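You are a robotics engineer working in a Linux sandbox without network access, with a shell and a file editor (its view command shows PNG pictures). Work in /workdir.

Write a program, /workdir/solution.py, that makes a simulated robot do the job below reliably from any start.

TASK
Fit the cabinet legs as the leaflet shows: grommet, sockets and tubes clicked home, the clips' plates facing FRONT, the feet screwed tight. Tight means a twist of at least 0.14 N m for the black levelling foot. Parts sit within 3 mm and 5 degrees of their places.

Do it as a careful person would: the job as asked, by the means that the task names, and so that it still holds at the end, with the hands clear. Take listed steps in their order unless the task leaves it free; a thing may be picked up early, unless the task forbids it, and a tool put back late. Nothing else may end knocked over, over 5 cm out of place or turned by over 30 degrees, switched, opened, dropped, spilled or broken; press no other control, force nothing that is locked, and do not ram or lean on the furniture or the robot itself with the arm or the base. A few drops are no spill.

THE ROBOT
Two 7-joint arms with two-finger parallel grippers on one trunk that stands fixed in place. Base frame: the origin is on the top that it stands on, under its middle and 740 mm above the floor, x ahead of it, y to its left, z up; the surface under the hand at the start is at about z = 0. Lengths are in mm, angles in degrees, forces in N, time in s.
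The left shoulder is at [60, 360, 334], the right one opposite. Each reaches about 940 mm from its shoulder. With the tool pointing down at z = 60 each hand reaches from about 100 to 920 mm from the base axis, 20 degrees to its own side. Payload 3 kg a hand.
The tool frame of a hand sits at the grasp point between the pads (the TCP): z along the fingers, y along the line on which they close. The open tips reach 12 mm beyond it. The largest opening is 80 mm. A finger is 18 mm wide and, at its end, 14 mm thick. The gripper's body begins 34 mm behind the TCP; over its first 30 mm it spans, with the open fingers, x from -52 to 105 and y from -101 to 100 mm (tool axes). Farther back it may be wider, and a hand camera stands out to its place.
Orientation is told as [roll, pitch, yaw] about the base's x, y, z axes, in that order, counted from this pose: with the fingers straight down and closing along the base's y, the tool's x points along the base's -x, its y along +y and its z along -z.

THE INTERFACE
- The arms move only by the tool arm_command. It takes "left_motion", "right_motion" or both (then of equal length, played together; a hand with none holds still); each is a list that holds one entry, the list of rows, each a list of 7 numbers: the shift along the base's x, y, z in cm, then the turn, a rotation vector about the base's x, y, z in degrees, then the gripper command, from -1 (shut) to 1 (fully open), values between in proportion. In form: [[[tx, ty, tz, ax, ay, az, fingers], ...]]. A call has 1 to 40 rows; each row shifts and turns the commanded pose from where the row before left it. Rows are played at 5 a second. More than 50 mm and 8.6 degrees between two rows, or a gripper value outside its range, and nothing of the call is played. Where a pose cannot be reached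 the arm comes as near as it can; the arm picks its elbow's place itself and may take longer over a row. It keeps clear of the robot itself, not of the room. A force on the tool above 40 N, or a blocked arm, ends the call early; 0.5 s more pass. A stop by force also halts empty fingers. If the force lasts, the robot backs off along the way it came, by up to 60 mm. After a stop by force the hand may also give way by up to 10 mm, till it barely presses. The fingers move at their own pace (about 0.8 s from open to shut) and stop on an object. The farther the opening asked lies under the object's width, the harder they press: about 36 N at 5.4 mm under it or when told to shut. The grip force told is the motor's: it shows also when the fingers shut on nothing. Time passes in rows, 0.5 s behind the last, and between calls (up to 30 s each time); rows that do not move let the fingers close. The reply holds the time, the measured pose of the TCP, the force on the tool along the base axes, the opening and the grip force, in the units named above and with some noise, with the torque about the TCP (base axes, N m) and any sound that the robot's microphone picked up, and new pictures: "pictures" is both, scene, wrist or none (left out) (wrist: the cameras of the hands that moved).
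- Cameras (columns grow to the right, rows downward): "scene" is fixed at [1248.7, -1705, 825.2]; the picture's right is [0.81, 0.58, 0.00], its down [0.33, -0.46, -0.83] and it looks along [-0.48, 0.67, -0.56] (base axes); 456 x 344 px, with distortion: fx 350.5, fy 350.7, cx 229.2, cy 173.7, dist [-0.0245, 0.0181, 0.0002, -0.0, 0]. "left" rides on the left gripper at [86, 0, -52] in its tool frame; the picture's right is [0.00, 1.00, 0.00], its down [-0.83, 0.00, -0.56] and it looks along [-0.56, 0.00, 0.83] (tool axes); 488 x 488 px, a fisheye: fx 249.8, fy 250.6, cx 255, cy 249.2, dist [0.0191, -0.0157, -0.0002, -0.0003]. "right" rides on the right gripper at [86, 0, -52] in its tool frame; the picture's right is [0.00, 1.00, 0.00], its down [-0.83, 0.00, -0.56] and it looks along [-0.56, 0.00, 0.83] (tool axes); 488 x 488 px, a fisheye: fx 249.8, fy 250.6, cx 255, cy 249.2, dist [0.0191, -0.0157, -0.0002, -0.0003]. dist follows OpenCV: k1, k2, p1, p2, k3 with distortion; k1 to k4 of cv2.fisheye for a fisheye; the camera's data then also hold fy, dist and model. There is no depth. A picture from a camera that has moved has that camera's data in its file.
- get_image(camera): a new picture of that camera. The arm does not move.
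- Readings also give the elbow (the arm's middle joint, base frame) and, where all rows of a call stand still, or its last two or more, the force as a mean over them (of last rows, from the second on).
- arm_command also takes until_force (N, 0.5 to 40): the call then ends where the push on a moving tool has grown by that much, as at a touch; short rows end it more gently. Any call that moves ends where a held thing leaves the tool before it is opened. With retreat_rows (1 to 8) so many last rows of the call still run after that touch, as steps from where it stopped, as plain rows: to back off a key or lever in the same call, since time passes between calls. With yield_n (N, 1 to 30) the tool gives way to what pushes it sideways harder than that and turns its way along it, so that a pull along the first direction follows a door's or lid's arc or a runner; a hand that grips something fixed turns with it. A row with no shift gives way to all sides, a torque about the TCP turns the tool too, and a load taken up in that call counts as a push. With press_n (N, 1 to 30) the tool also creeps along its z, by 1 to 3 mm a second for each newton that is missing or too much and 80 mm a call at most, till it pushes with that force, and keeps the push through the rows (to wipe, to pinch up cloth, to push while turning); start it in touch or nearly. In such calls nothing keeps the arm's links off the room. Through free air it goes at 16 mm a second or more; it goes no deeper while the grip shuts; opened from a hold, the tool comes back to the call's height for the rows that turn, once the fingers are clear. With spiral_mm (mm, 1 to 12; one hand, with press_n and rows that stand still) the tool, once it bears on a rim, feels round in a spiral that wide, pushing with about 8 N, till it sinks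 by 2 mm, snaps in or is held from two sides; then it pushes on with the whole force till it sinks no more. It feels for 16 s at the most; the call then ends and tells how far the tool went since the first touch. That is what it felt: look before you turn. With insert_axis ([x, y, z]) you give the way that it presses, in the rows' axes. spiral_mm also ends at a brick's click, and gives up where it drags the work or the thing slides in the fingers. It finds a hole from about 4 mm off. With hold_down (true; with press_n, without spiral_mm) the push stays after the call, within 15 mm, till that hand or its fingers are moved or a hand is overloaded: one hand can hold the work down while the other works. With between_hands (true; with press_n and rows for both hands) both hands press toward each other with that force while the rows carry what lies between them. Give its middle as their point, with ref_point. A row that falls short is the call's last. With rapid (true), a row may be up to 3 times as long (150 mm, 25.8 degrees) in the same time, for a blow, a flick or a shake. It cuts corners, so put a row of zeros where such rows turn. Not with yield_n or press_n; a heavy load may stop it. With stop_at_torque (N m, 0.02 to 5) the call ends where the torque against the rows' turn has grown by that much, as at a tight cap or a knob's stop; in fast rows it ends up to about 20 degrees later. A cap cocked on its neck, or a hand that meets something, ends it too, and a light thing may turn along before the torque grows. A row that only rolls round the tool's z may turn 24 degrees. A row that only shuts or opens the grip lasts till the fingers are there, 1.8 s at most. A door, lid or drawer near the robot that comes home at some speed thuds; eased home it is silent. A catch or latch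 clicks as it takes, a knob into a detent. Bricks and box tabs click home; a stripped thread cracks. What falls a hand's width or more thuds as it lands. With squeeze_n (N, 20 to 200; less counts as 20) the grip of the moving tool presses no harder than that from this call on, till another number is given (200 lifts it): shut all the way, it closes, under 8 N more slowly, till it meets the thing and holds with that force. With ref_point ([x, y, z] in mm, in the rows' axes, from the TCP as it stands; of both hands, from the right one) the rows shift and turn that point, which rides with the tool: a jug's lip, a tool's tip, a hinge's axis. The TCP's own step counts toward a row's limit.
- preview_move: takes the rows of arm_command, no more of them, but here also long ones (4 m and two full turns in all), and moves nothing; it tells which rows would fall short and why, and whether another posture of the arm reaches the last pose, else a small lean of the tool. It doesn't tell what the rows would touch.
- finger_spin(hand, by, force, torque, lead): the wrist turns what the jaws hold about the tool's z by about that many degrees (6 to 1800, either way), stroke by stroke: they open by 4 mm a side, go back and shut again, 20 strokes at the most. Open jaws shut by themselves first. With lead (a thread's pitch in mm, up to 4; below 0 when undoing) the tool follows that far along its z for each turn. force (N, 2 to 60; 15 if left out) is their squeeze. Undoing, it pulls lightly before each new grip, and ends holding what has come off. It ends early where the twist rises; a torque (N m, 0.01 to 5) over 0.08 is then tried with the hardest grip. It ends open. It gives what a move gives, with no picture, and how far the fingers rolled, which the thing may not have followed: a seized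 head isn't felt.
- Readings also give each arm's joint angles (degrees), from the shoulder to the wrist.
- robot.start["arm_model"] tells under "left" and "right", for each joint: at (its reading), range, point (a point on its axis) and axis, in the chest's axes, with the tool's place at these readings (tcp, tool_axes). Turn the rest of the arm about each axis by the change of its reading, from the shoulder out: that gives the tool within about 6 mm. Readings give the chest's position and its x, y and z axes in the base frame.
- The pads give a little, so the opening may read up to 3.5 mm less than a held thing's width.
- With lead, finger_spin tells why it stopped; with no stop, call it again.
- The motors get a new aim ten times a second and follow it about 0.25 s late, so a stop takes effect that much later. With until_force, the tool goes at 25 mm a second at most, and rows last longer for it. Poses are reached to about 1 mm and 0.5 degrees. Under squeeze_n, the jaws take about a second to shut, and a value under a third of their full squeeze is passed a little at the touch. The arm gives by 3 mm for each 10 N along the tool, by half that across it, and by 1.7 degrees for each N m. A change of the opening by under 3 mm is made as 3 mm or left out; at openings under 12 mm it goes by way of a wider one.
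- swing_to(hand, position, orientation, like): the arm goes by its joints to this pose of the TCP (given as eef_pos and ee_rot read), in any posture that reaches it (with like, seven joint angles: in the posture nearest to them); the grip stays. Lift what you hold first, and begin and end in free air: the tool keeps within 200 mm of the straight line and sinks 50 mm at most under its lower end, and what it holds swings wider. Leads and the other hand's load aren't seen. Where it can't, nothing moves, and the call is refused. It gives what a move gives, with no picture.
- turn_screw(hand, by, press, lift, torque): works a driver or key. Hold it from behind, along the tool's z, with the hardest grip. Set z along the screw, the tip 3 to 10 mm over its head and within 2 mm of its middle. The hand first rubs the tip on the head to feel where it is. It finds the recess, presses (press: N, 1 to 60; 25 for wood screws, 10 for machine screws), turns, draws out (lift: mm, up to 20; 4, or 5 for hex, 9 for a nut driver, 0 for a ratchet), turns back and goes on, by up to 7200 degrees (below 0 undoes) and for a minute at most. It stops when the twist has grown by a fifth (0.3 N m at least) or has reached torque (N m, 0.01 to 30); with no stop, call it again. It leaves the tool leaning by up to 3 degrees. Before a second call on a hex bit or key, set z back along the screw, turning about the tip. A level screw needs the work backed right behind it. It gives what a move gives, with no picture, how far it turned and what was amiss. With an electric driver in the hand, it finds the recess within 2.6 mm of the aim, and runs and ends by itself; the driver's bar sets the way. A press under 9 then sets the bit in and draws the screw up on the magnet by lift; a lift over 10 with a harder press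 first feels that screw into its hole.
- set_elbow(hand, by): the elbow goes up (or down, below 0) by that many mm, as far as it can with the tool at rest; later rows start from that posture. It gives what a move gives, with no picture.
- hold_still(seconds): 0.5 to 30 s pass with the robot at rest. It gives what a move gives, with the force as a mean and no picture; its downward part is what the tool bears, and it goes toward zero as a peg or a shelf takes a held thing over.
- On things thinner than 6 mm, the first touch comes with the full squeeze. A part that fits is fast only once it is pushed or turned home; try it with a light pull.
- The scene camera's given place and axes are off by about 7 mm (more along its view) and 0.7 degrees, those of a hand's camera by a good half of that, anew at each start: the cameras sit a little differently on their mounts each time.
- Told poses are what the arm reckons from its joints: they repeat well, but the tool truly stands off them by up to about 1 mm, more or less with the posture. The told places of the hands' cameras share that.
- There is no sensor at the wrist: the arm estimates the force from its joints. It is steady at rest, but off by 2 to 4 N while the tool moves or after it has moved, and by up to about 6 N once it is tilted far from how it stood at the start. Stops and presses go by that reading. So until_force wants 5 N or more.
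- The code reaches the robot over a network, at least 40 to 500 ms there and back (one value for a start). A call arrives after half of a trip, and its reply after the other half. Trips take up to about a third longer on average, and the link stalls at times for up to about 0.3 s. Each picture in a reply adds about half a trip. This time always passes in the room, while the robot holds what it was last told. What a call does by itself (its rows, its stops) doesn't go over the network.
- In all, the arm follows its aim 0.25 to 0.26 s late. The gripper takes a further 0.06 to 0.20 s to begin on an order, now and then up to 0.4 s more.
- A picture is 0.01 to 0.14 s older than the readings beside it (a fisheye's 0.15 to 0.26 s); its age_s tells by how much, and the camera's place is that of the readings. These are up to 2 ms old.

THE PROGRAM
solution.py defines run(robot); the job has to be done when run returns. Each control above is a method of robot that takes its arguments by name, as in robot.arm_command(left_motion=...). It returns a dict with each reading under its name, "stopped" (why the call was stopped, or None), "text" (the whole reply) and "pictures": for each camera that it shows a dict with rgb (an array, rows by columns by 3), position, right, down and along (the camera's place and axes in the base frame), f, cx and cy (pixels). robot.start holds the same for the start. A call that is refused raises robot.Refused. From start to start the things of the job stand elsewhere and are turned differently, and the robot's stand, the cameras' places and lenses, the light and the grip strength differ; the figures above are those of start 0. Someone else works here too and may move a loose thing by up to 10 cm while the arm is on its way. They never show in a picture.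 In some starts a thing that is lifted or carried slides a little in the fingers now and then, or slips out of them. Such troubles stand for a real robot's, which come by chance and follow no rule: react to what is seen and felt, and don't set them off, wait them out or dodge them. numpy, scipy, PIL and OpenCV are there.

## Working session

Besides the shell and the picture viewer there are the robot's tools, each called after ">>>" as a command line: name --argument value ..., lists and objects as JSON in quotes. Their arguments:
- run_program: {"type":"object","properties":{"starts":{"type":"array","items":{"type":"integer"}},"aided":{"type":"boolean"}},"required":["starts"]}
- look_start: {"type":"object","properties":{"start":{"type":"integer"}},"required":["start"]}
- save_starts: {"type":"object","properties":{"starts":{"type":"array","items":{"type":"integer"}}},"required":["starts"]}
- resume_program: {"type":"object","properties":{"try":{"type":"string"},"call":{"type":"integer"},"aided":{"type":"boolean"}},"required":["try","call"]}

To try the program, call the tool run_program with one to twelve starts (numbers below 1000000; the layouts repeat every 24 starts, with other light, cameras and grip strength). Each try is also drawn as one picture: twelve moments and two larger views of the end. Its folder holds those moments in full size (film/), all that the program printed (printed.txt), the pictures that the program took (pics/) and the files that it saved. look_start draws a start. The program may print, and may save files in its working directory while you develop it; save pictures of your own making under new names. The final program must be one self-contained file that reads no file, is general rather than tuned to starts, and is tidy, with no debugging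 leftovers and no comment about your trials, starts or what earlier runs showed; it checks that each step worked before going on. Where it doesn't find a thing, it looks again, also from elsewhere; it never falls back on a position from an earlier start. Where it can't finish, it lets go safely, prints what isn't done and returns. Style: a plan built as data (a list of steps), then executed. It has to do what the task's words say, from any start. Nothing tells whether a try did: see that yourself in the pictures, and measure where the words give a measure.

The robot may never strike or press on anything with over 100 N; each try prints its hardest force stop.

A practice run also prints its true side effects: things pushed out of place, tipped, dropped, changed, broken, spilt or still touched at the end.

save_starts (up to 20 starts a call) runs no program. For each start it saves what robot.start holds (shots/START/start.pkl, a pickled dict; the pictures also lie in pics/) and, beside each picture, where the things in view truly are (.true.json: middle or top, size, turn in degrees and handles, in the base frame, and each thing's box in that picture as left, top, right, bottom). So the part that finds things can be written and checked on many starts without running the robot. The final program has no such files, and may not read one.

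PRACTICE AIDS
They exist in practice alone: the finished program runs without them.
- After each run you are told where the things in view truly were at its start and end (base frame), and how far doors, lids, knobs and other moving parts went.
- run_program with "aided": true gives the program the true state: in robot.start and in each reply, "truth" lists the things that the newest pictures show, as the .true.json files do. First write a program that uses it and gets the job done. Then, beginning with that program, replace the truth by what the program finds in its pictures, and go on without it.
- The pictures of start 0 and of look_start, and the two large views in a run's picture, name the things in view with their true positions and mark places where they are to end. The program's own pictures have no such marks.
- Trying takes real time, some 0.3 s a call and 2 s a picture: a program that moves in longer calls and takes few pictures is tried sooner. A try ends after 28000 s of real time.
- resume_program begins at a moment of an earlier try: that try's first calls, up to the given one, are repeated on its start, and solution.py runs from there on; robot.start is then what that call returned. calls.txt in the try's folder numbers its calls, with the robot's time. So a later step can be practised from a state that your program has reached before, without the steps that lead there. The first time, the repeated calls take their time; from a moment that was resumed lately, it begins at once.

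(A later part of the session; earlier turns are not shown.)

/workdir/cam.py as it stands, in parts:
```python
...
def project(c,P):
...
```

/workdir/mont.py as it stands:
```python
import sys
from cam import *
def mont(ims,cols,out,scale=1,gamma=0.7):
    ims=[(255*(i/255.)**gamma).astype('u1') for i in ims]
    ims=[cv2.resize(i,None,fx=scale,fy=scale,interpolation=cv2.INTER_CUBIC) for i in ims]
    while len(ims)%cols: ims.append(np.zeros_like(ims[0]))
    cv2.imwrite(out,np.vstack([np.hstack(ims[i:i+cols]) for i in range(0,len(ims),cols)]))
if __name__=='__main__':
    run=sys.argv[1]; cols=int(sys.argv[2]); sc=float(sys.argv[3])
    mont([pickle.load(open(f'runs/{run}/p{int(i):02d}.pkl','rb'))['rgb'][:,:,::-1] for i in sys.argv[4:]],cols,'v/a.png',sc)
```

View /workdir/v/b.png

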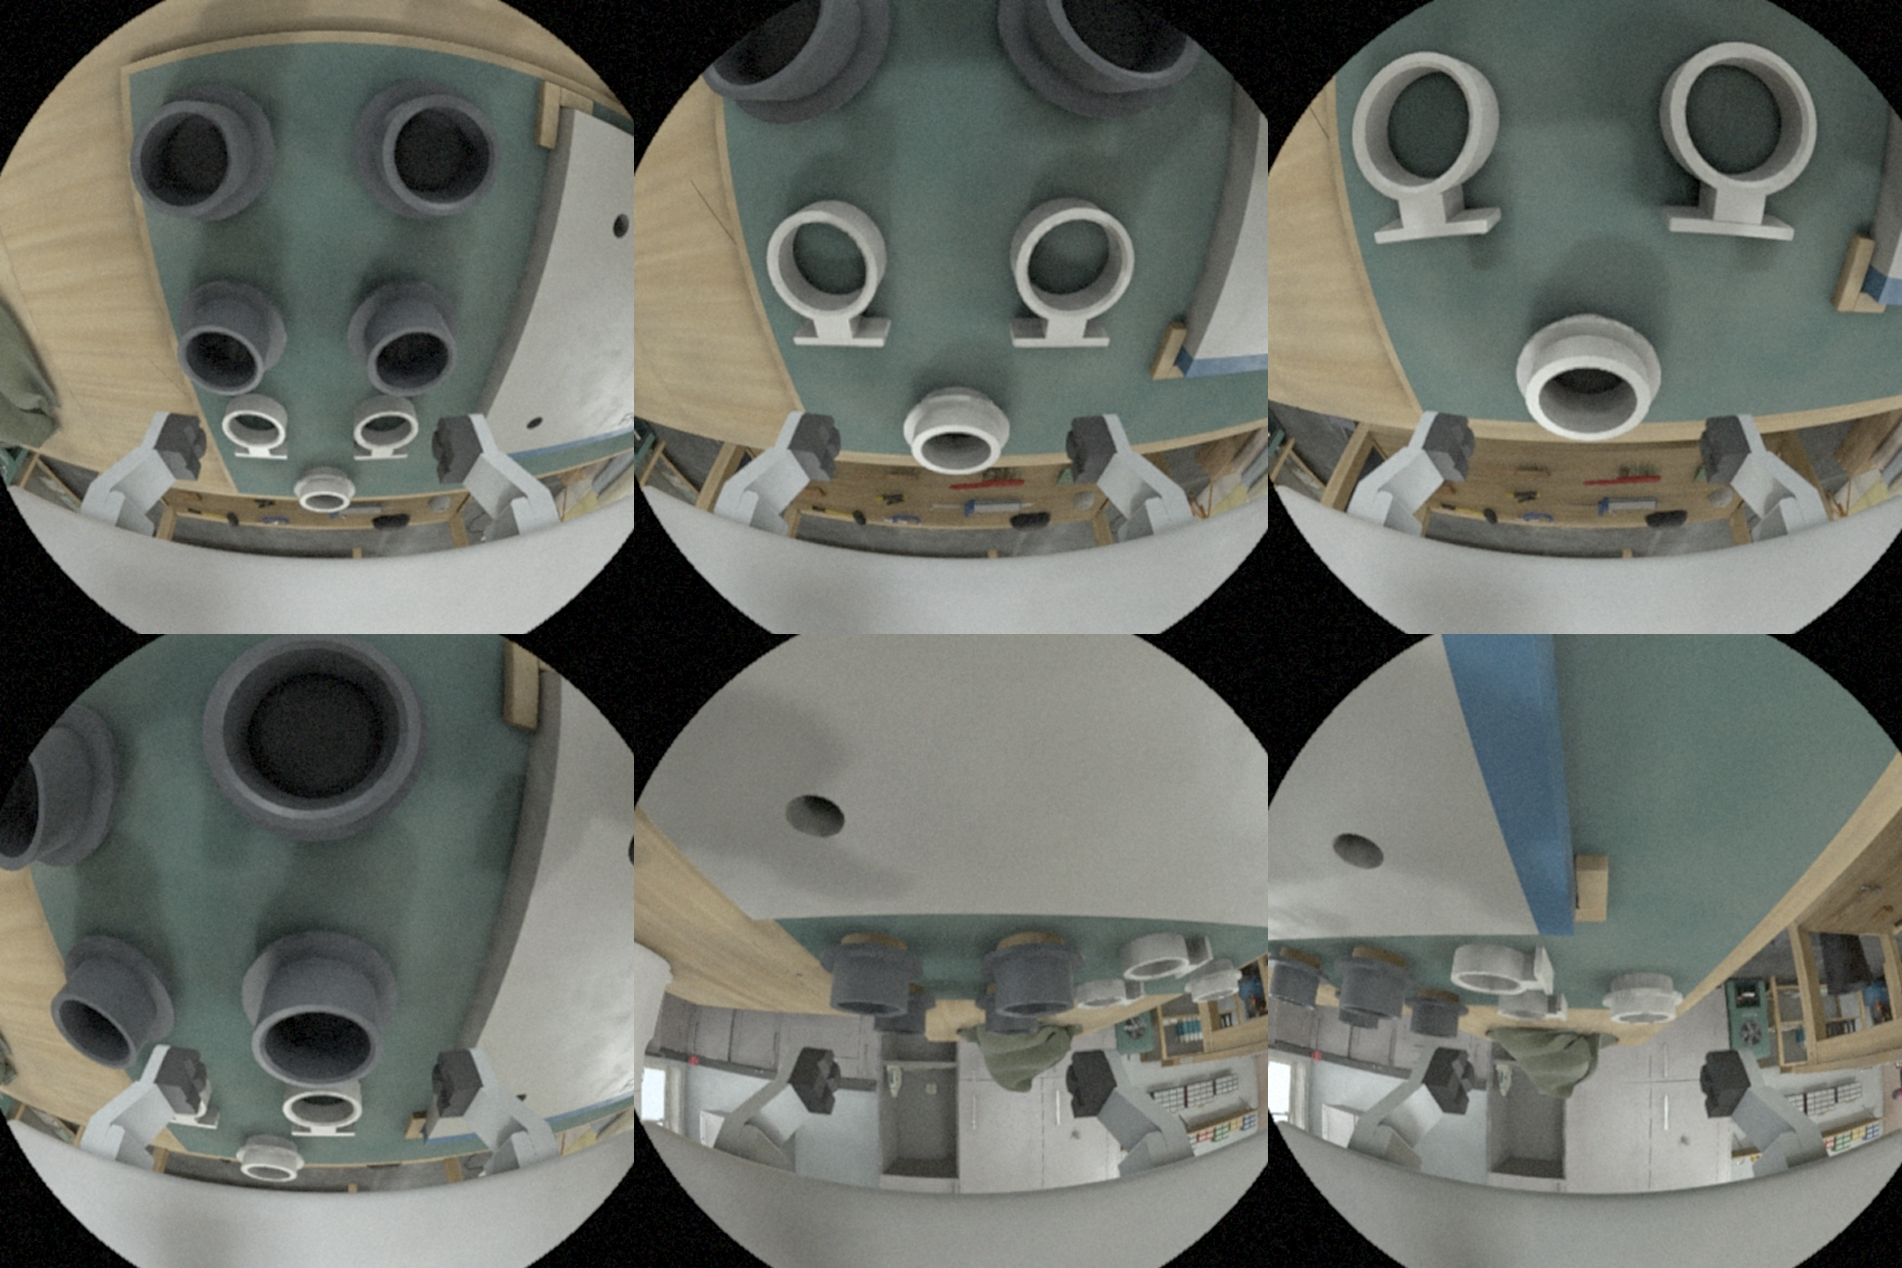

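View /workdir/v/a.png

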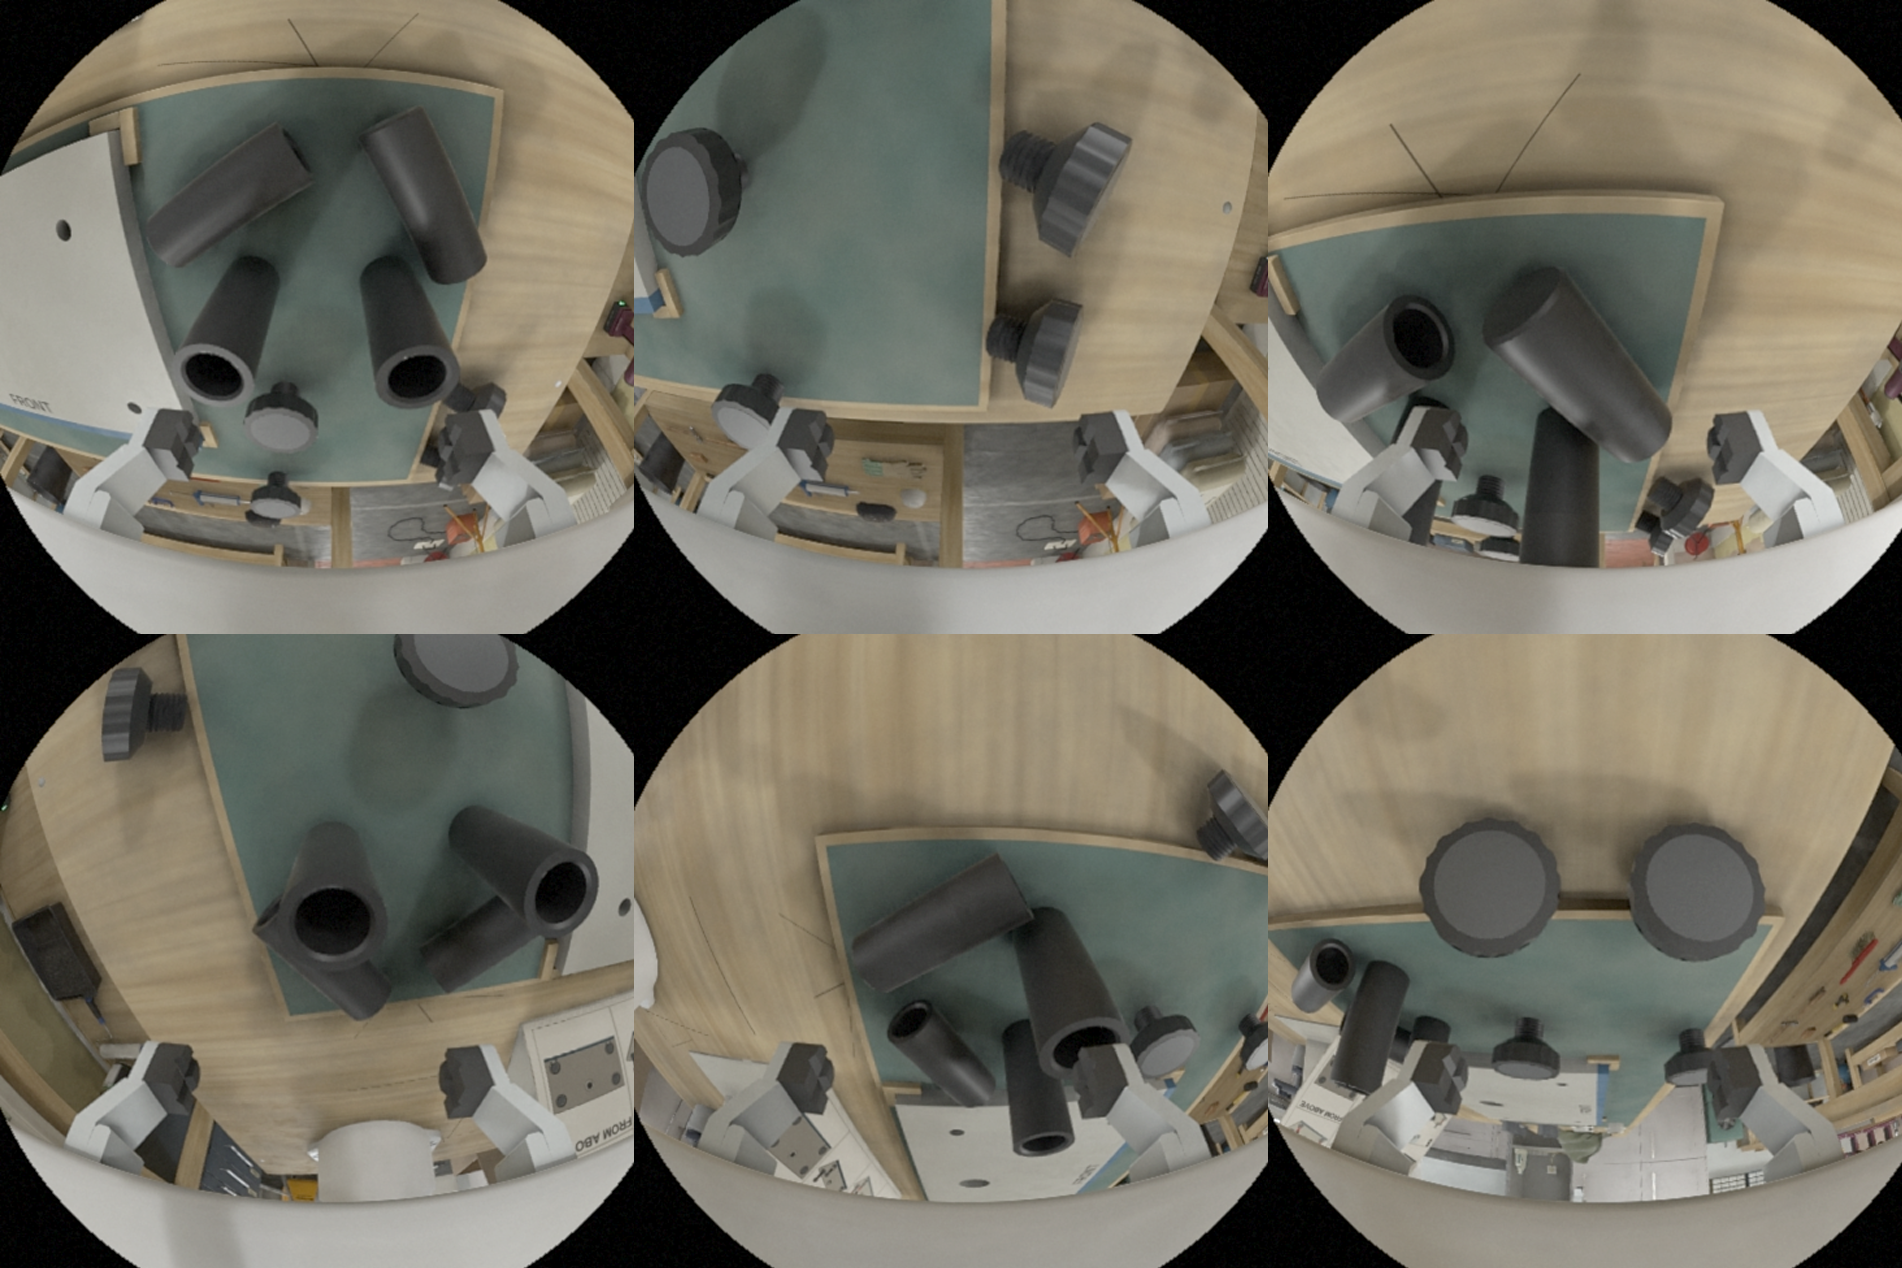

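```bash
cd /workdir; python3 -c "
from mont import *
ims=[pickle.load(open(f'shots/{s}/start.pkl','rb'))['pictures']['left']['rgb'][40:330,40:400,::-1] for s in list(range(28))+[48,49]]
mont(ims,6,'v/a.png',0.9,1.0)
for s in list(range(28))+[48,49]:
  for h in ('left','right'):
    c=pickle.load(open(f'shots/{s}/start.pkl','rb'))['pictures'][h]
    if s<6: print(s,h,c['f'],c['fy'],c['cx'],c['cy'],c['dist'],c['rgb'][455:480,200:300].mean((0,1)).round(),c['rgb'][:20,:20].mean((0,1)).round(1),c['rgb'][455:480,200:300].std((0,1)).round(1))
"; pip list 2>/dev/null | head -40; which gcc g++ cc
```

```text
0 left 249.8 250.6 255.0 249.2 [ 0.0191 -0.0157 -0.0002 -0.0003] [188. 182. 179.] [0.5 0.5 0.5] [6.6 6.6 7.3]
0 right 249.8 250.6 255.0 249.2 [ 0.0191 -0.0157 -0.0002 -0.0003] [193. 194. 199.] [0.3 0.3 0.3] [ 9.5  9.7 10.3]
1 left 249.8 250.6 255.0 249.2 [ 0.0191 -0.0157 -0.0002 -0.0003] [143. 142. 138.] [0.4 0.4 0.4] [19.4 20.  21.1]
1 right 249.8 250.6 255.0 249.2 [ 0.0191 -0.0157 -0.0002 -0.0003] [155. 158. 154.] [1.  0.9 1.1] [17.  17.8 18.7]
2 left 249.8 250.6 255.0 249.2 [ 0.0191 -0.0157 -0.0002 -0.0003] [177. 168. 160.] [0.4 0.4 0.4] [14.5 14.1 14.3]
2 right 249.8 250.6 255.0 249.2 [ 0.0191 -0.0157 -0.0002 -0.0003] [175. 177. 174.] [0.3 0.3 0.2] [15.6 16.3 17.2]
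3 left 249.8 250.6 255.0 249.2 [ 0.0191 -0.0157 -0.0002 -0.0003] [155. 149. 143.] [0.4 0.4 0.5] [12.1 12.1 12.2]
3 right 249.8 250.6 255.0 249.2 [ 0.0191 -0.0157 -0.0002 -0.0003] [130. 122. 113.] [0.9 0.7 0.8] [15.6 15.  14.7]
4 left 249.8 250.6 255.0 249.2 [ 0.0191 -0.0157 -0.0002 -0.0003] [172. 157. 140.] [0.6 0.5 0.6] [24.6 23.6 22.8]
4 right 249.8 250.6 255.0 249.2 [ 0.0191 -0.0157 -0.0002 -0.0003] [167. 159. 147.] [0.5 0.5 0.5] [25.7 25.3 25.2]
5 left 249.8 250.6 255.0 249.2 [ 0.0191 -0.0157 -0.0002 -0.0003] [153. 155. 153.] [0.7 0.7 0.7] [14.6 15.3 16.7]
5 right 249.8 250.6 255.0 249.2 [ 0.0191 -0.0157 -0.0002 -0.0003] [172. 177. 185.] [0.3 0.3 0.3] [15.  15.9 18.2]which: no gcc in (/usr/local/sbin:/usr/local/bin:/usr/sbin:/usr/bin:/sbin:/bin)
which: no g++ in (/usr/local/sbin:/usr/local/bin:/usr/sbin:/usr/bin:/sbin:/bin)
which: no cc in (/usr/local/sbin:/usr/local/bin:/usr/sbin:/usr/bin:/sbin:/bin)
```

View /workdir/v/a.png

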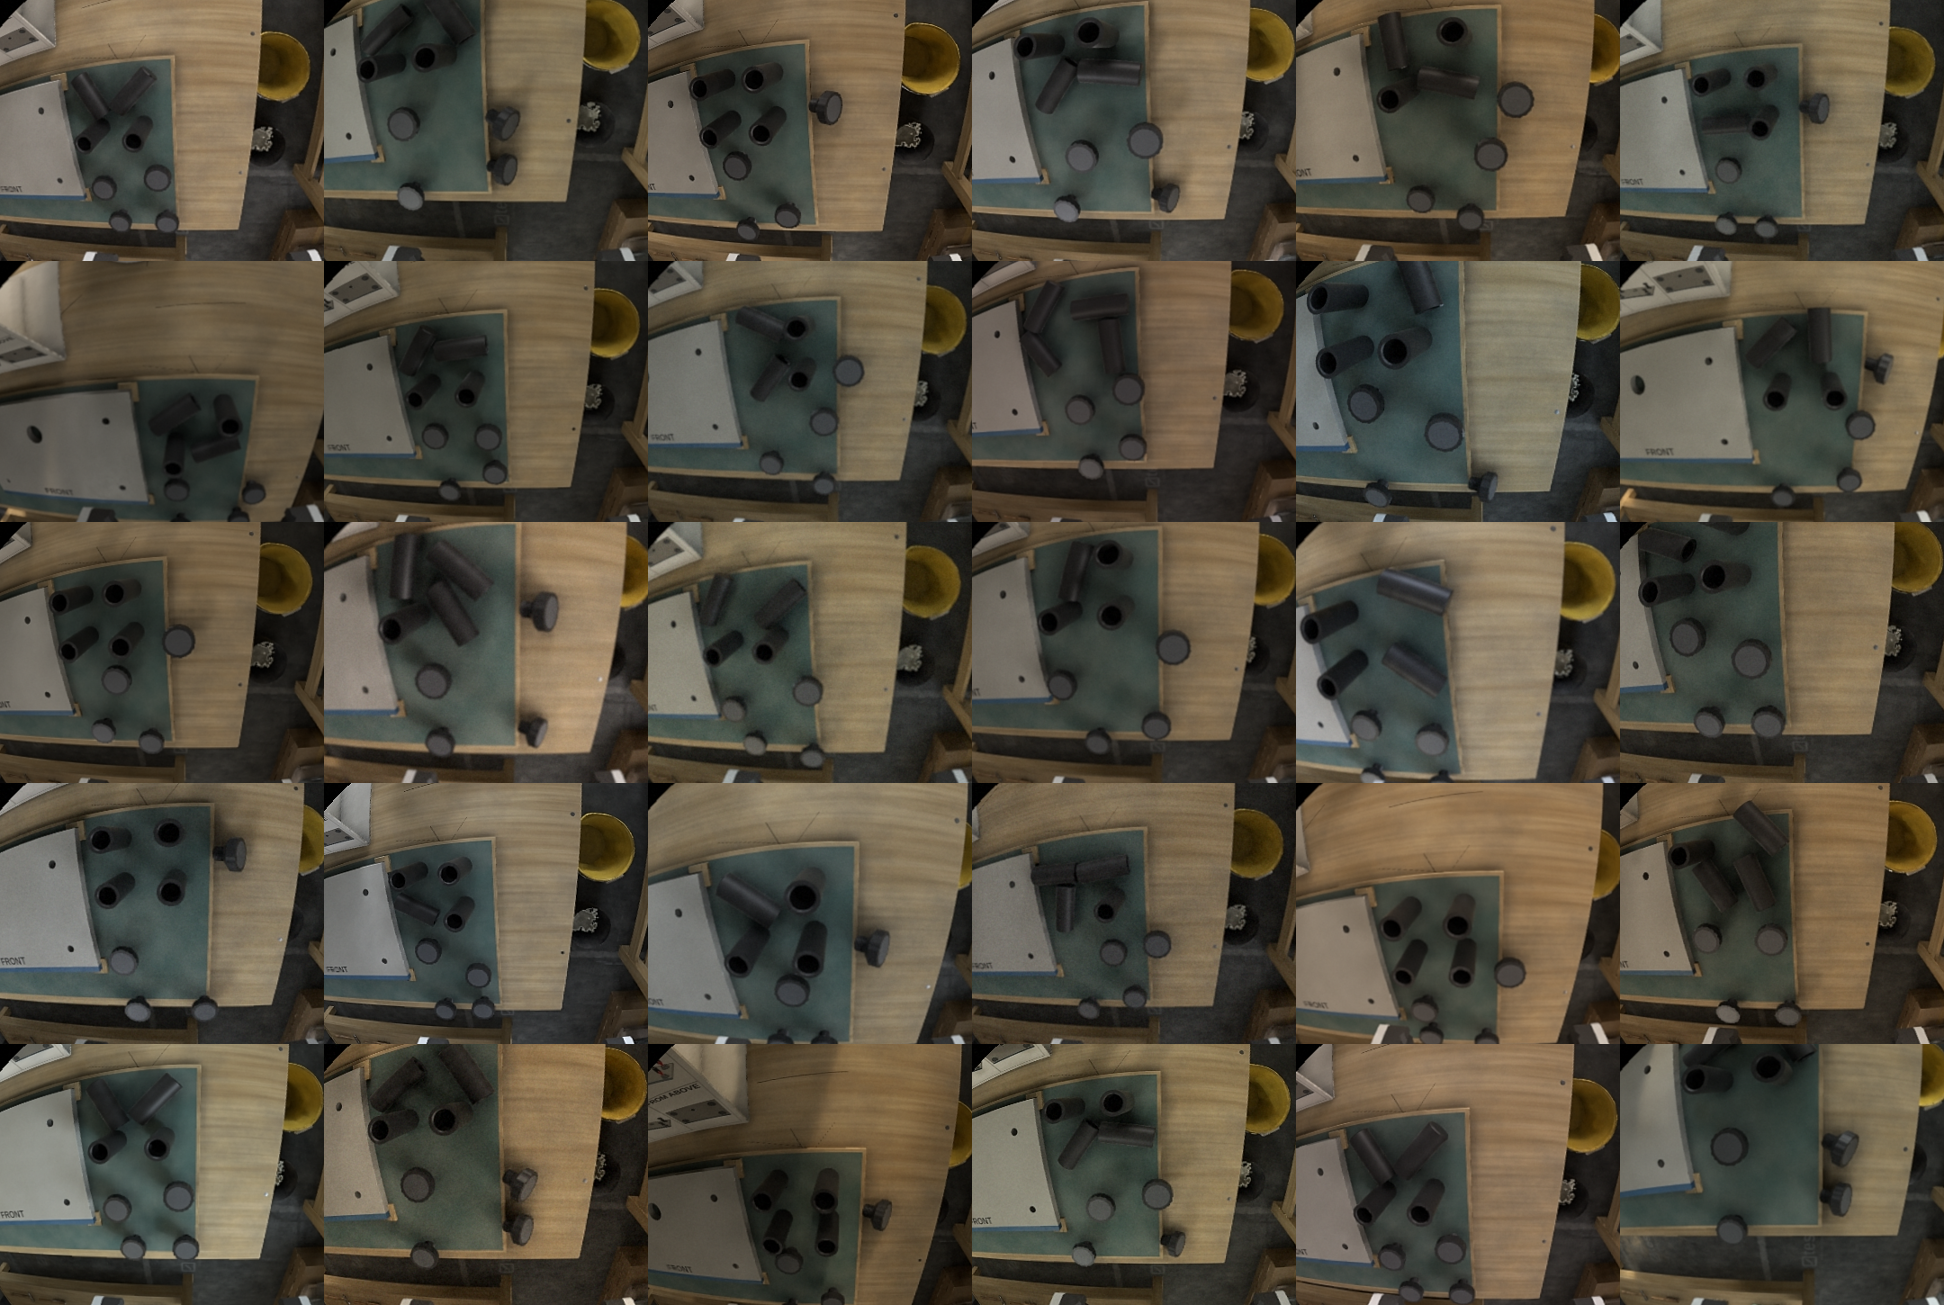

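```bash
cd /workdir; cat >> mont.py <<'E'
def rect(c,x,y,z,half=40,ppm=6):
    g=(np.arange(int(2*half*ppm))+.5)/ppm-half
    Y,X=np.meshgrid(g,g)
    m=project(c,np.stack([x+X,y+Y,np.full_like(X,z)],-1)).astype('f4')
    im=cv2.remap(np.ascontiguousarray(c['rgb'][:,:,::-1]),m[...,0],m[...,1],cv2.INTER_CUBIC)
    return im
def grid(im,half,ppm,step=10):
    im=im.copy()
    for k in range(-(half//step)*step,half+1,step):
        p=int((k+half)*ppm)
        for q in range(0,im.shape[0],6):
            if 0<=p<im.shape[0]: im[p,q]=(0,255,255) if k else (0,0,255); im[q,p]=(0,255,255) if k else (0,0,255)
    return im
def L(run,i): return pickle.load(open(f'runs/{run}/p{i:02d}.pkl','rb'))
E
python3 - <<'E'
from mont import *
r='006_start1'
a=[rect(L(r,4),380,-345,48),rect(L(r,3),566,-345,25),rect(L(r,3),655,-390,35),rect(L(r,12),450,350,97),rect(L(r,9),547,279,51),rect(L(r,5),395,-230,27),rect(L(r,9),556,430,20),rect(L(r,13),392,364,27)]
mont([grid(i,40,6) for i in a],4,'v/a.png',1,0.6)
for s in (0,1,2):
    c=pickle.load(open(f'shots/{s}/start.pkl','rb'))['pictures']['right']
    g=cv2.cvtColor(c['rgb'],cv2.COLOR_RGB2GRAY)
    y0={0:60,1:-40,2:10}[s]
    im=rect(c,480,y0,27,240,2)[:,:,1]
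    n,l,st,ce=cv2.connectedComponentsWithStats((im<0.6*np.median(im[300:600,200:700])).astype('u1'))
    for i in range(1,n):
        if 200<st[i,4]<10000 and abs(st[i,2]-st[i,3])<5: print(s,(ce[i][::-1]+.5)/2-240+[480,0],np.sqrt(st[i,4]/np.pi))
E
```

```text
0 [400.92940718 183.05187207] 14.284139352575984
0 [ 402.88926941 -178.39155251] 14.461313744703505
0 [424.23669134   3.03926494] 42.49437591400355
0 [565.57822581 183.84032258] 14.048207338801282
0 [ 567.47397476 -178.57334385] 14.20593072771099
0 [589.0813253  -18.26606426] 12.590406002966217
0 [589.70232816   2.40964523] 11.98155910843366
0 [589.84237875  22.5687067 ] 11.740024732409271
1 [ 397.2022293  -184.21019108] 14.138550439257221
1 [398.71213292 173.70749614] 14.350836085779552
1 [420.41809117  -5.03240741] 42.28035383967556
1 [ 560.26528014 -185.19227504] 13.692498784453214
1 [561.29499151 172.99617997] 13.692498784453214
1 [583.09367246 -26.38771712] 11.32602684669552
1 [583.50459318  -5.79986877] 11.012541334134653
1 [583.80837004  13.75770925] 12.02134303343187
2 [396.00671642 178.88208955] 14.60368527951557
2 [ 396.50315457 -185.39353312] 14.20593072771099
2 [419.20118574  -2.21953436] 42.88211996256434
2 [561.40282132 179.6661442 ] 14.250673927406327
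2 [ 563.22913447 -185.73454405] 14.350836085779552
2 [585.61483516  -2.54120879] 12.034575115625177
```

View /workdir/v/a.png

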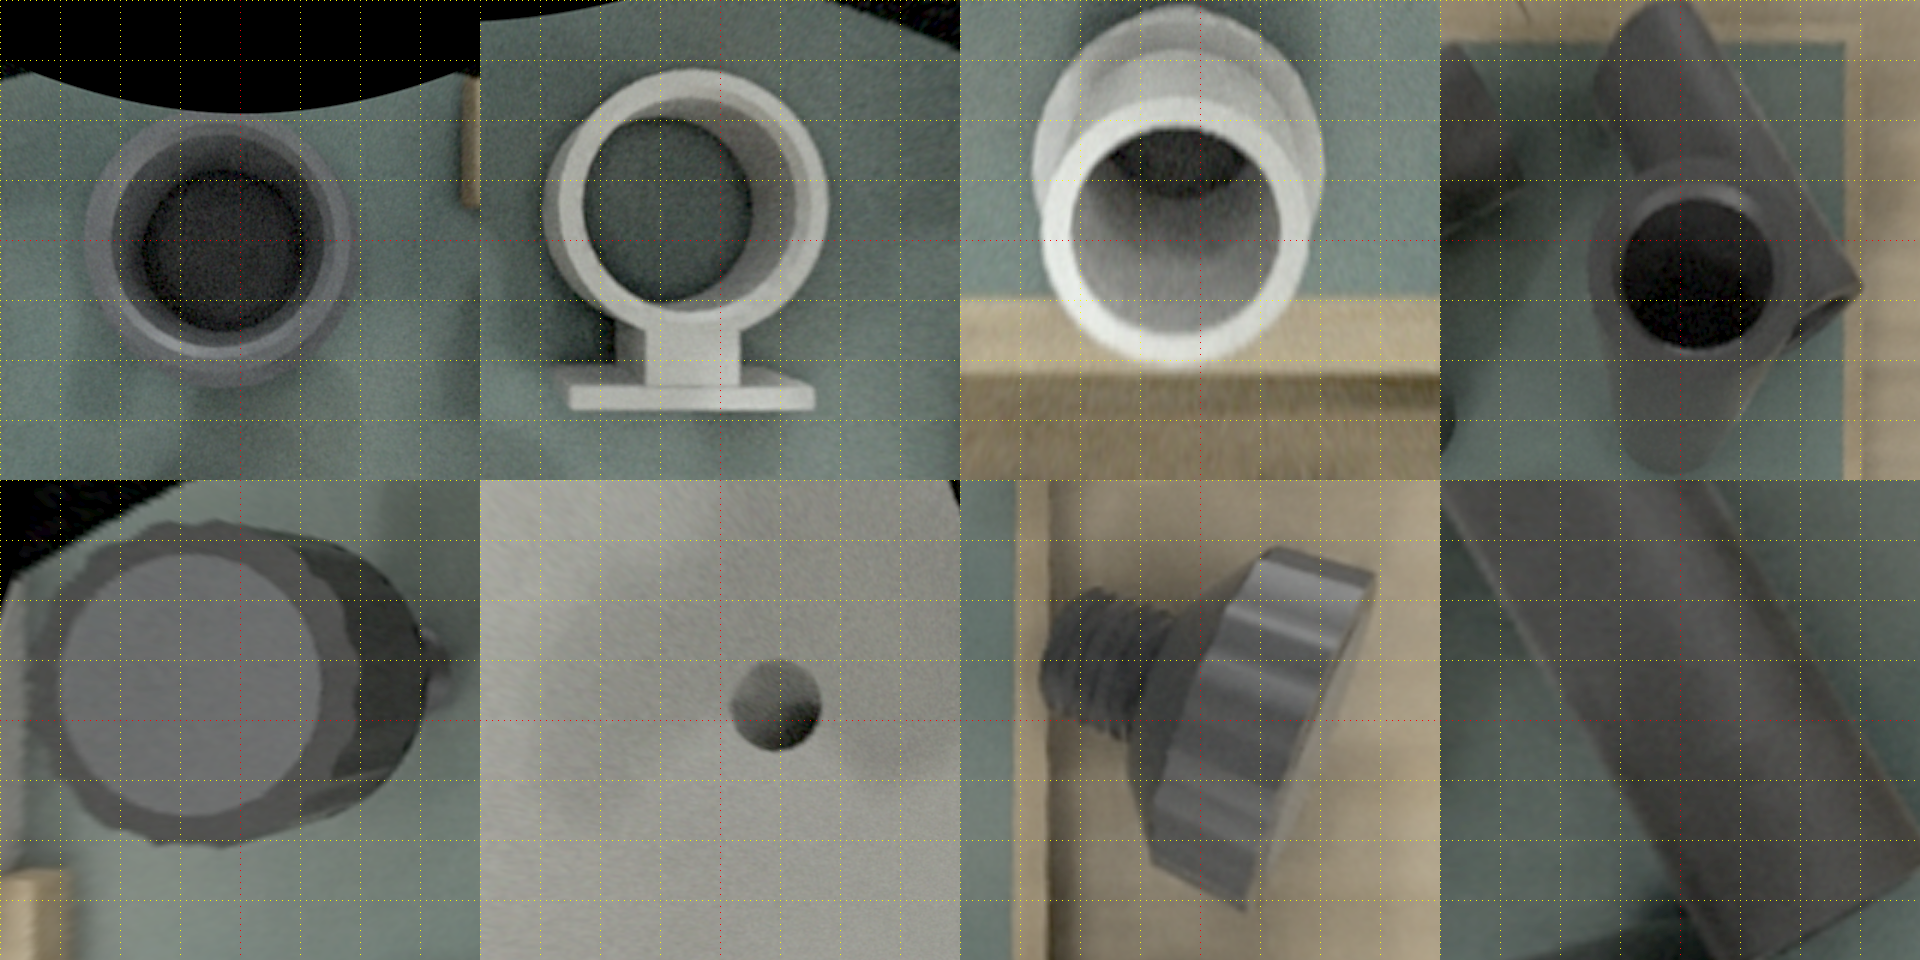

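```bash
cd /workdir; cat > dev.py <<'E'
import os, sys, pickle, time
import numpy as np
from scipy.spatial.transform import Rotation as Rot
np.set_printoptions(precision=1,suppress=True,linewidth=200)
R0=np.diag([-1.,1,-1])
def rot(rpy): return Rot.from_euler('xyz',rpy,degrees=True).as_matrix()
class Dev:
    def __init__(s,robot):
        s.robot=robot; s.r=robot.start; s.n=0; s.calls=0
        s.g={h:(1 if s.r[h+'_grasp_force']<5 else -1) for h in ('left','right')}
    def note(s,hand,r,tag=''):
        s.r=r; s.calls+=1
        extra=[l for l in r['text'].split('\n') if not l.startswith(('left_','right_','chest','time','truth')) and 'allow a turn' not in l]
        print(s.calls,tag,r['time'],hand[0],r[hand+'_eef_pos'],r[hand+'_ee_rot'],'F',r[hand+'_contact_force'],'M',r[hand+'_moment'],'gap',r[hand+'_finger_gap'],r[hand+'_grasp_force'],'q',[round(a) for a in r[hand+'_joint angles']],r['stopped'] or '',extra or '')
        return r
    def pos(s,hand): return np.array(s.r[hand+'_eef_pos'])
    def go(s,hand,p,rpy=None,g=None,step=40,**kw):
        r=s.r
        if g is not None: s.g[hand]=g
        p0=s.pos(hand); Ra=rot(r[hand+'_ee_rot']); Rb=rot(rpy) if rpy is not None else Ra
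        rv=Rot.from_matrix(Rb@Ra.T).as_rotvec(degrees=True); d=np.array(p)-p0
        k=int(max(1,np.ceil(np.linalg.norm(d)/step),np.ceil(np.linalg.norm(rv)/7)))
        w=np.array([1.]*k+([0.5,0.2,0.0] if not kw else [])); w/=w.sum()
        rows=[list(d*a/10)+list(rv*a)+[s.g[hand]] for a in w]
        return s.note(hand,s.robot.arm_command(**{hand+'_motion':[rows]},**kw),'go')
    def rows(s,hand,rows,**kw):
        return s.note(hand,s.robot.arm_command(**{hand+'_motion':[[list(map(float,r)) for r in rows]]},**kw),'rows '+str(kw))
    def grip(s,hand,mm,**kw):
        s.g[hand]=mm/40-1
        return s.rows(hand,[[0]*6+[s.g[hand]]]*2,**kw)
    def still(s,hand,n,**kw): return s.rows(hand,[[0]*6+[s.g[hand]]]*n,**kw)
    def call(s,name,hand,**kw): return s.note(hand,getattr(s.robot,name)(hand=hand,**kw),name+str(kw))
    def pic(s,hand,show=None):
        im=s.robot.get_image(camera=hand); s.calls+=1
        c=im['pictures'][hand]; c['truth']=im.get('truth'); c['reading']={k:v for k,v in s.r.items() if k not in('pictures','truth')}
        pickle.dump(c,open(f'p{s.n:02d}.pkl','wb')); print(s.calls,'pic',s.n,[(t['centre'],t['yaw'],t['tilt']) for t in c['truth'] if show in t['name']] if show else ''); s.n+=1
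        return c
E
cat > solution.py <<'E'
import sys; sys.path.insert(0,'/workdir')
from dev import *
def run(robot):
    d=Dev(robot)
    y0=10
    R,L='right','left'
    d.go(R,[480,y0,200],[0,0,0]); d.pic(R)
    d.go(R,[560,y0-100,150],[0,0,-60]); d.pic(R)
    d.go(R,[480,y0+30,150],[0,0,90]); d.pic(R)
    d.go(R,[430,y0,150],[0,0,178]); d.pic(R)
    d.go(R,[520,0,220],[0,0,90])
    d.go(L,[500,250,200],[0,0,90])
    d.go(L,[520,130,150],[0,75,90]); d.pic(L)
    d.go(L,[520,70,130],[0,75,90]); d.pic(L)
    d.go(R,[520,0,220],[0,0,60]); d.pic(L)
    d.go(L,[520,130,150],[0,75,90])
    d.go(R,[655,y0-350,120],[0,0,0])
    d.go(R,[655,y0-350,38],[0,0,0]); d.pic(R,'grom')
    d.grip(R,0); d.pic(R,'grom')
    d.go(R,[655,y0-350,120],[0,0,0])
    d.go(R,[520,0,220],[0,0,90]); d.pic(R,'grom')
    d.go(L,[520,70,120],[0,75,90]); d.pic(L,'grom')
    d.go(L,[520,250,200],[0,75,90])
    d.go(R,[422,y0,90],[0,0,0])
    d.go(R,[422,y0,60],[0,0,0]); d.pic(R,'grom')
    d.go(R,[422,y0,30],[0,0,0],step=3,until_force=6); d.pic(R,'grom')
    d.still(R,10,press_n=25,spiral_mm=5); d.pic(R,'grom')
    d.still(R,10,press_n=28)
    d.go(R,d.pos(R)+[0,0,8],step=1,until_force=6)
    d.grip(R,70)
    d.go(R,[422,y0,90],[0,0,0]); d.pic(R,'grom')
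    # socket
    d.go(R,[475,y0-305,120],[0,0,0])
    d.go(R,[475,y0-305,42],[0,0,0]); 
    d.grip(R,0); d.pic(R,'sock')
    d.go(R,[475,y0-305,120],[0,0,0])
    d.go(R,[520,0,220],[0,0,90]); d.pic(R,'sock')
    d.go(L,[520,70,110],[0,75,90]); d.pic(L,'sock')
    d.go(L,[520,250,200],[0,75,90])
    d.go(R,[562,y0-181,110],[0,0,0])
    d.go(R,[562,y0-181,68],[0,0,0]); d.pic(R,'sock')
    d.go(R,[562,y0-181,30],[0,0,0],step=3,until_force=6); d.pic(R,'sock')
    d.still(R,10,press_n=25,spiral_mm=5); d.pic(R,'sock')
    d.still(R,10,press_n=28)
    d.go(R,d.pos(R)+[0,0,8],step=1,until_force=6)
    d.grip(R,70)
    d.go(R,[562,y0-181,110],[0,0,0]); d.pic(R,'sock')
E
```

```text
(no output)
```

>>> run_program --starts '[2]' --aided true

```text
start 2: the program ran to its end; ended at 126 s after 62 calls; force stops 6, the hardest at 66 N; side effects: none; picture: runs/007_start2/film.png
truly, at the start (base frame, mm): white plinth clip middle [566.0, -295.0, 17.0], turned 90.0 degrees; white plinth clip middle [566.0, -390.0, 17.0], turned 90.0 degrees; grey leg socket middle [380.0, -295.0, 29.0], turned 90.0 degrees; black leg tube middle [375.0, 315.0, 53.0], turned 90.0 degrees; black levelling foot middle [528.0, 322.0, 30.0], turned -124.0 degrees; grey leg socket middle [380.0, -390.0, 29.0], turned 90.0 degrees; black leg tube middle [375.0, 400.0, 53.0], turned 90.0 degrees; black levelling foot middle [434.0, 481.0, 20.0], turned -176.0 degrees; grey leg socket middle [475.0, -295.0, 29.0], turned 90.0 degrees; black leg tube middle [450.0, 315.0, 53.0], turned 90.0 degrees; black levelling foot middle [690.0, 302.0, 30.0], turned 58.0 degrees; grey leg socket middle [475.0, -390.0, 29.0], turned 90.0 degrees; black leg tube middle [450.0, 400.0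, 53.0], turned 90.0 degrees; black levelling foot middle [645.0, 403.0, 30.0], turned 90.0 degrees; white waste grommet middle [655.0, -340.0, 22.0], turned 90.0 degrees; cabinet bottom panel middle [480.0, 10.0, 18.0], turned 90.0 degrees
truly, at the end (base frame, mm): white plinth clip middle [692.0, -423.0, 17.0], turned 94.0 degrees; white plinth clip middle [699.0, -518.0, 17.0], turned 94.0 degrees; grey leg socket middle [507.0, -438.0, 29.0], turned 95.0 degrees; black levelling foot middle [607.0, 188.0, 30.0], turned -119.0 degrees; grey leg socket middle [514.0, -533.0, 29.0], turned 95.0 degrees; black leg tube middle [449.0, 254.0, 53.0], turned 95.0 degrees; black levelling foot middle [434.0, 481.0, 20.0], turned -176.0 degrees; black leg tube middle [530.0, 175.0, 53.0], turned 95.0 degrees; black levelling foot middle [770.0, 181.0, 30.0], turned 62.0 degrees; grey leg socket middle [609.0, -525.0, 29.0], turned 94.0 degrees; black leg tube middle [524.0, 260.0, 53.0], turned 95.0 degrees; black levelling foot middle [717.0, 278.0, 30.0], turned 95.0 degrees; white waste grommet middle [763.0, -426.0, 22.0], turned 92.0 degrees; joinery job board middle [619.0, -124.0, 10.0], turned 94.0 degrees; cabinet bottom panel middle [504.0, -277.0, 42.0], turned 146.0 degrees; cabinet leg leaflet middle [177.0, 64.0, 133.0], turned 89.0 degrees
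F [-1.6, 1.7, 2.0] M [-0.13, -0.12, 0.24] gap 0.0 28.0 q [18, 27, 2, 129, -3, 24, 22] stopped in row 7 (right hand): the force on the tool changed by as much as was asked; the commanded pose now lies on the row's line, as far along as the tool got ['stops so far: 5, the hardest at 66 N', "stopped in row 7 (right hand): the force on the tool changed by as much as was asked; the commanded pose now lies on the row's line, as far along as the tool got"]
55 pic 19 [([507.0, -438.0, 29.0], 95.0, 0), ([514.0, -533.0, 29.0], 95.0, 0), ([602.0, -430.0, 30.0], 95.0, 4), ([609.0, -525.0, 29.0], 94.0, 0)]
56 rows {'press_n': 25, 'spiral_mm': 5} 116.5 r [565.4, -168.9, 47.5] [-2.2, 1.0, 0.6] F [-2.2, 0.1, 5.6] M [-0.25, 0.03, 0.08] gap 0.0 28.0 q [20, 29, 1, 127, -4, 26, 24] stopped in row 10 (right hand): it sank and bears again, or is held from two sides; the commanded pose is now the measured one ['the right tool went since the first touch: [3.3, 2.1, -5.7]', 'stops so far: 5, the hardest at 66 N', 'stopped in row 10 (right hand): it sank and bears again, or is held from two sides; the commanded pose is now the measured one']
57 pic 20 [([507.0, -438.0, 29.0], 95.0, 0), ([514.0, -533.0, 29.0], 95.0, 0), ([604.0, -430.0, 32.0], 95.0, 10), ([609.0, -525.0, 29.0], 94.0, 0)]
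58 rows {'press_n': 28} 119.8 r [566.7, -168.1, 44.5] [-2.4, 0.9, 0.6] F [-9.9, -0.1, 27.3] M [-0.58, 0.07, 0.05] gap 0.0 27.8 q [20, 29, 0, 126, -5, 26, 24]  ['stops so far: 5, the hardest at 66 N']
59 go 121.0 r [568.2, -166.0, 47.1] [-2.9, 0.9, 0.6] F [-3.7, -2.5, 6.7] M [-0.44, 0.31, 0.1] gap 1.4 0.1 q [21, 29, 0, 126, -5, 27, 25] stopped in row 2 (right hand): the force on the tool passed its limit at 40 N (the readings are from after the stop); the commanded pose is now the measured one ['stops so far: 6, the hardest at 66 N', 'stopped in row 2 (right hand): the force on the tool passed its limit at 40 N (the readings are from after the stop); the commanded pose is now the measured one']
60 rows {} 123.3 r [568.8, -162.3, 51.5] [-3.3, 0.7, 0.8] F [-2.1, 8.1, 10.7] M [-0.51, 0.2, -0.13] gap 68.8 0.0 q [22, 29, 0, 126, -6, 28, 26]  ['stops so far: 6, the hardest at 66 N']
61 go 125.1 r [560.6, -175.6, 103.1] [0.7, 0.0, -0.2] F [-0.8, 0.5, -0.7] M [0.01, 0.06, -0.11] gap 69.8 0.0 q [17, 20, 3, 131, -1, 29, 21]  ['stops so far: 6, the hardest at 66 N']
62 pic 21 [([507.0, -438.0, 29.0], 95.0, 0), ([514.0, -533.0, 29.0], 95.0, 0), ([604.0, -431.0, 29.0], 95.0, 0), ([609.0, -525.0, 29.0], 94.0, 0)]
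```

```bash
cd /workdir; sed -i "s/and 'allow a turn' not in l\]/and 'allow a turn' not in l and not l.startswith('stop')]/; s/r\['stopped'\] or '',extra/(r['stopped'] or '').split('): ')[-1].split(';')[0],extra/" dev.py; head -40 runs/007_start2/printed.txt | cut -c1-330; python3 mont.py 007_start2 4 0.98 4 5 6 7 8 9 10 11
```

```text
1 go 2.3 r [479.9, 9.5, 200.4] [0.0, 0.0, 0.0] F [-0.6, 0.7, -0.3] M [0.0, 0.01, 0.05] gap 79.9 0.1 q [32, 12, 9, 124, -3, 44, 43]  
2 pic 0 
3 go 6.0 r [560.5, -90.2, 149.8] [-0.2, 0.0, -60.0] F [-0.6, 1.1, 1.4] M [-0.3, 0.08, 0.12] gap 79.9 0.0 q [30, 18, -2, 123, 1, 38, 88]  
4 pic 1 
5 go 12.3 r [481.0, 39.0, 149.4] [0.2, -0.2, 90.0] F [0.7, -0.2, 0.4] M [-0.04, 0.01, -0.01] gap 79.9 0.0 q [19, 22, 25, 120, -14, 40, -37]  
6 pic 2 
7 go 16.8 r [430.3, 11.0, 149.6] [0.0, 0.3, 177.7] F [0.7, 0.1, -0.4] M [0.06, 0.06, -0.11] gap 79.9 0.0 q [2, 17, 42, 132, -19, 36, -119]  
8 pic 3 
9 go 21.3 r [519.7, -0.8, 219.1] [0.3, -0.2, 90.4] F [-0.1, 1.4, 0.5] M [-0.27, 0.1, 0.01] gap 79.9 0.0 q [10, 16, 29, 118, -9, 49, -46]  
10 go 25.4 l [499.9, 249.6, 199.4] [-0.1, -0.1, 90.1] F [-0.1, -0.5, -0.3] M [0.1, -0.04, 0.15] gap 79.9 0.0 q [-28, -5, 43, 145, 5, 39, 100]  
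11 go 29.0 l [520.2, 130.6, 150.1] [0.4, 75.0, 90.4] F [2.9, -2.3, 2.8] M [0.45, 0.06, -0.3] gap 79.9 0.0 q [-34, 29, 42, 134, 79, 58, 26]  
12 pic 4 
13 go 31.3 l [519.6, 70.1, 130.2] [0.4, 75.0, 90.4] F [2.0, -1.2, 2.5] M [0.38, 0.11, -0.23] gap 79.9 0.0 q [-28, 35, 44, 131, 85, 51, 24]  
14 pic 5 
15 go 34.2 r [520.0, -0.1, 220.9] [0.0, 0.0, 59.8] F [-1.5, -1.4, -0.3] M [0.14, -0.09, -0.02] gap 79.9 0.1 q [14, 15, 25, 118, -8, 49, -16]  
16 pic 6 
17 go 36.5 l [519.4, 129.3, 149.7] [-1.0, 75.2, 88.7] F [3.1, -2.8, 1.8] M [0.33, -0.06, -0.22] gap 79.9 0.0 q [-34, 29, 42, 134, 80, 58, 26]  
18 go 39.9 r [654.6, -340.1, 119.4] [-0.4, -0.2, 0.0] F [0.5, -0.3, -0.1] M [-0.01, 0.12, 0.1] gap 79.9 0.0 q [-2, 26, 4, 118, -3, 37, 4]  
19 go 42.0 r [658.1, -339.4, 45.7] [1.1, -0.5, 0.1] F [-3.2, 3.1, 14.4] M [0.18, -0.11, 0.16] gap 79.9 0.1 q [-3, 35, 4, 116, -3, 29, 3]  
20 pic 7 [([643.0, -302.0, 24.0], 92.0, 8)]
21 rows {} 44.5 r [658.3, -341.7, 42.3] [0.1, -0.1, -0.2] F [2.3, -2.4, 6.3] M [-0.26, 0.02, 0.09] gap 0.0 28.7 q [-2, 36, 3, 115, -4, 29, 4]  
22 pic 8 [([646.0, -315.0, 32.0], 80.0, 43)]
23 go 46.8 r [652.0, -338.7, 116.3] [0.1, 0.3, -0.1] F [0.4, -0.2, -0.9] M [-0.08, 0.1, -0.05] gap 0.0 28.7 q [-2, 26, 4, 118, -3, 37, 4]  
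24 go 50.8 r [520.5, 0.1, 221.2] [-0.2, 0.0, 90.1] F [-1.1, 1.5, 1.4] M [-0.15, -0.15, 0.02] gap 0.0 28.4 q [11, 15, 28, 118, -10, 49, -45]  
25 pic 9 [([637.0, -302.0, 22.0], 88.0, 0)]
26 go 53.1 l [520.0, 70.7, 120.2] [0.1, 74.9, 90.1] F [2.7, -2.6, 3.1] M [0.71, 0.31, -0.15] gap 79.9 0.1 q [-28, 37, 44, 130, 84, 50, 22]  
27 pic 10 [([637.0, -302.0, 22.0], 88.0, 0)]
28 go 56.0 l [520.3, 249.9, 200.3] [0.2, 74.9, 90.2] F [3.0, -3.5, 1.8] M [0.4, -0.08, -0.4] gap 79.9 0.1 q [-45, 18, 36, 136, 68, 73, 32]  
29 go 60.1 r [422.1, 9.8, 90.2] [0.2, 0.0, 0.2] F [-1.0, -1.1, 0.4] M [0.13, 0.02, 0.03] gap 0.0 29.0 q [31, 20, 14, 134, -10, 27, 52]  
30 go 61.7 r [421.6, 9.8, 60.2] [0.2, 0.0, 0.2] F [0.3, 0.4, 2.2] M [-0.12, 0.13, 0.11] gap 0.0 28.9 q [32, 25, 12, 133, -12, 23, 54]  
31 pic 11 [([637.0, -302.0, 22.0], 88.0, 0)]
32 go 65.2 r [422.1, 9.7, 30.4] [-0.2, -0.1, -0.1] F [-1.4, 3.6, -0.9] M [-0.44, -0.15, 0.08] gap 0.0 28.7 q [34, 29, 10, 132, -14, 20, 56]  
33 pic 12 [([637.0, -302.0, 22.0], 88.0, 0)]
34 rows {'press_n': 25, 'spiral_mm': 5} 76.8 r [418.4, 10.0, 21.6] [0.0, 0.0, 0.5] F [-0.8, 0.5, 1.6] M [-0.11, -0.05, -0.05] gap 0.0 0.1 q [35, 30, 9, 132, -14, 19, 56] stopped in row 10 (right hand): the force on the tool passed its limit at 52 N (the readings are from after the stop); the commanded pose is now the measured on
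35 pic 13 [([637.0, -302.0, 22.0], 88.0, 0)]
36 rows {'press_n': 28} 80.3 r [418.3, 10.0, 21.4] [0.0, 0.0, 0.5] F [-5.3, -5.7, 25.8] M [-0.12, 0.12, -0.06] gap 0.0 0.7 q [35, 30, 9, 132, -14, 19, 56]  ['stops so far: 1, the hardest at 52 N']
37 go 81.4 r [418.6, 10.4, 21.5] [-0.1, 0.0, 0.5] F [-0.7, -0.5, 4.4] M [-0.11, -0.01, -0.04] gap 0.0 0.0 q [35, 30, 9, 132, -14, 19, 56] stopped in row 2 (right hand): the force on the tool passed its limit at 58 N (the readings are from after the stop); the commanded pose is now the measured one ['stops so far: 2, the hardest 
38 rows {} 82.7 r [418.8, 10.0, 21.9] [0.0, 0.0, 0.5] F [0.0, 1.5, 4.4] M [-0.23, 0.09, -0.03] gap 15.5 0.0 q [35, 30, 9, 132, -14, 19, 56] stopped in row 1 (right hand): the force on the tool passed its limit at 40 N (the readings are from after the stop); the commanded pose is now the measured one ['stops so far: 3, the hardes
39 go 85.2 r [421.6, 10.3, 86.2] [0.0, 0.8, 0.1] F [2.0, 1.1, -13.8] M [-0.01, 0.65, -0.02] gap 15.5 0.1 q [31, 21, 13, 133, -9, 27, 52]  ['stops so far: 3, the hardest at 58 N']
40 pic 14 [([637.0, -302.0, 22.0], 88.0, 0)]
```

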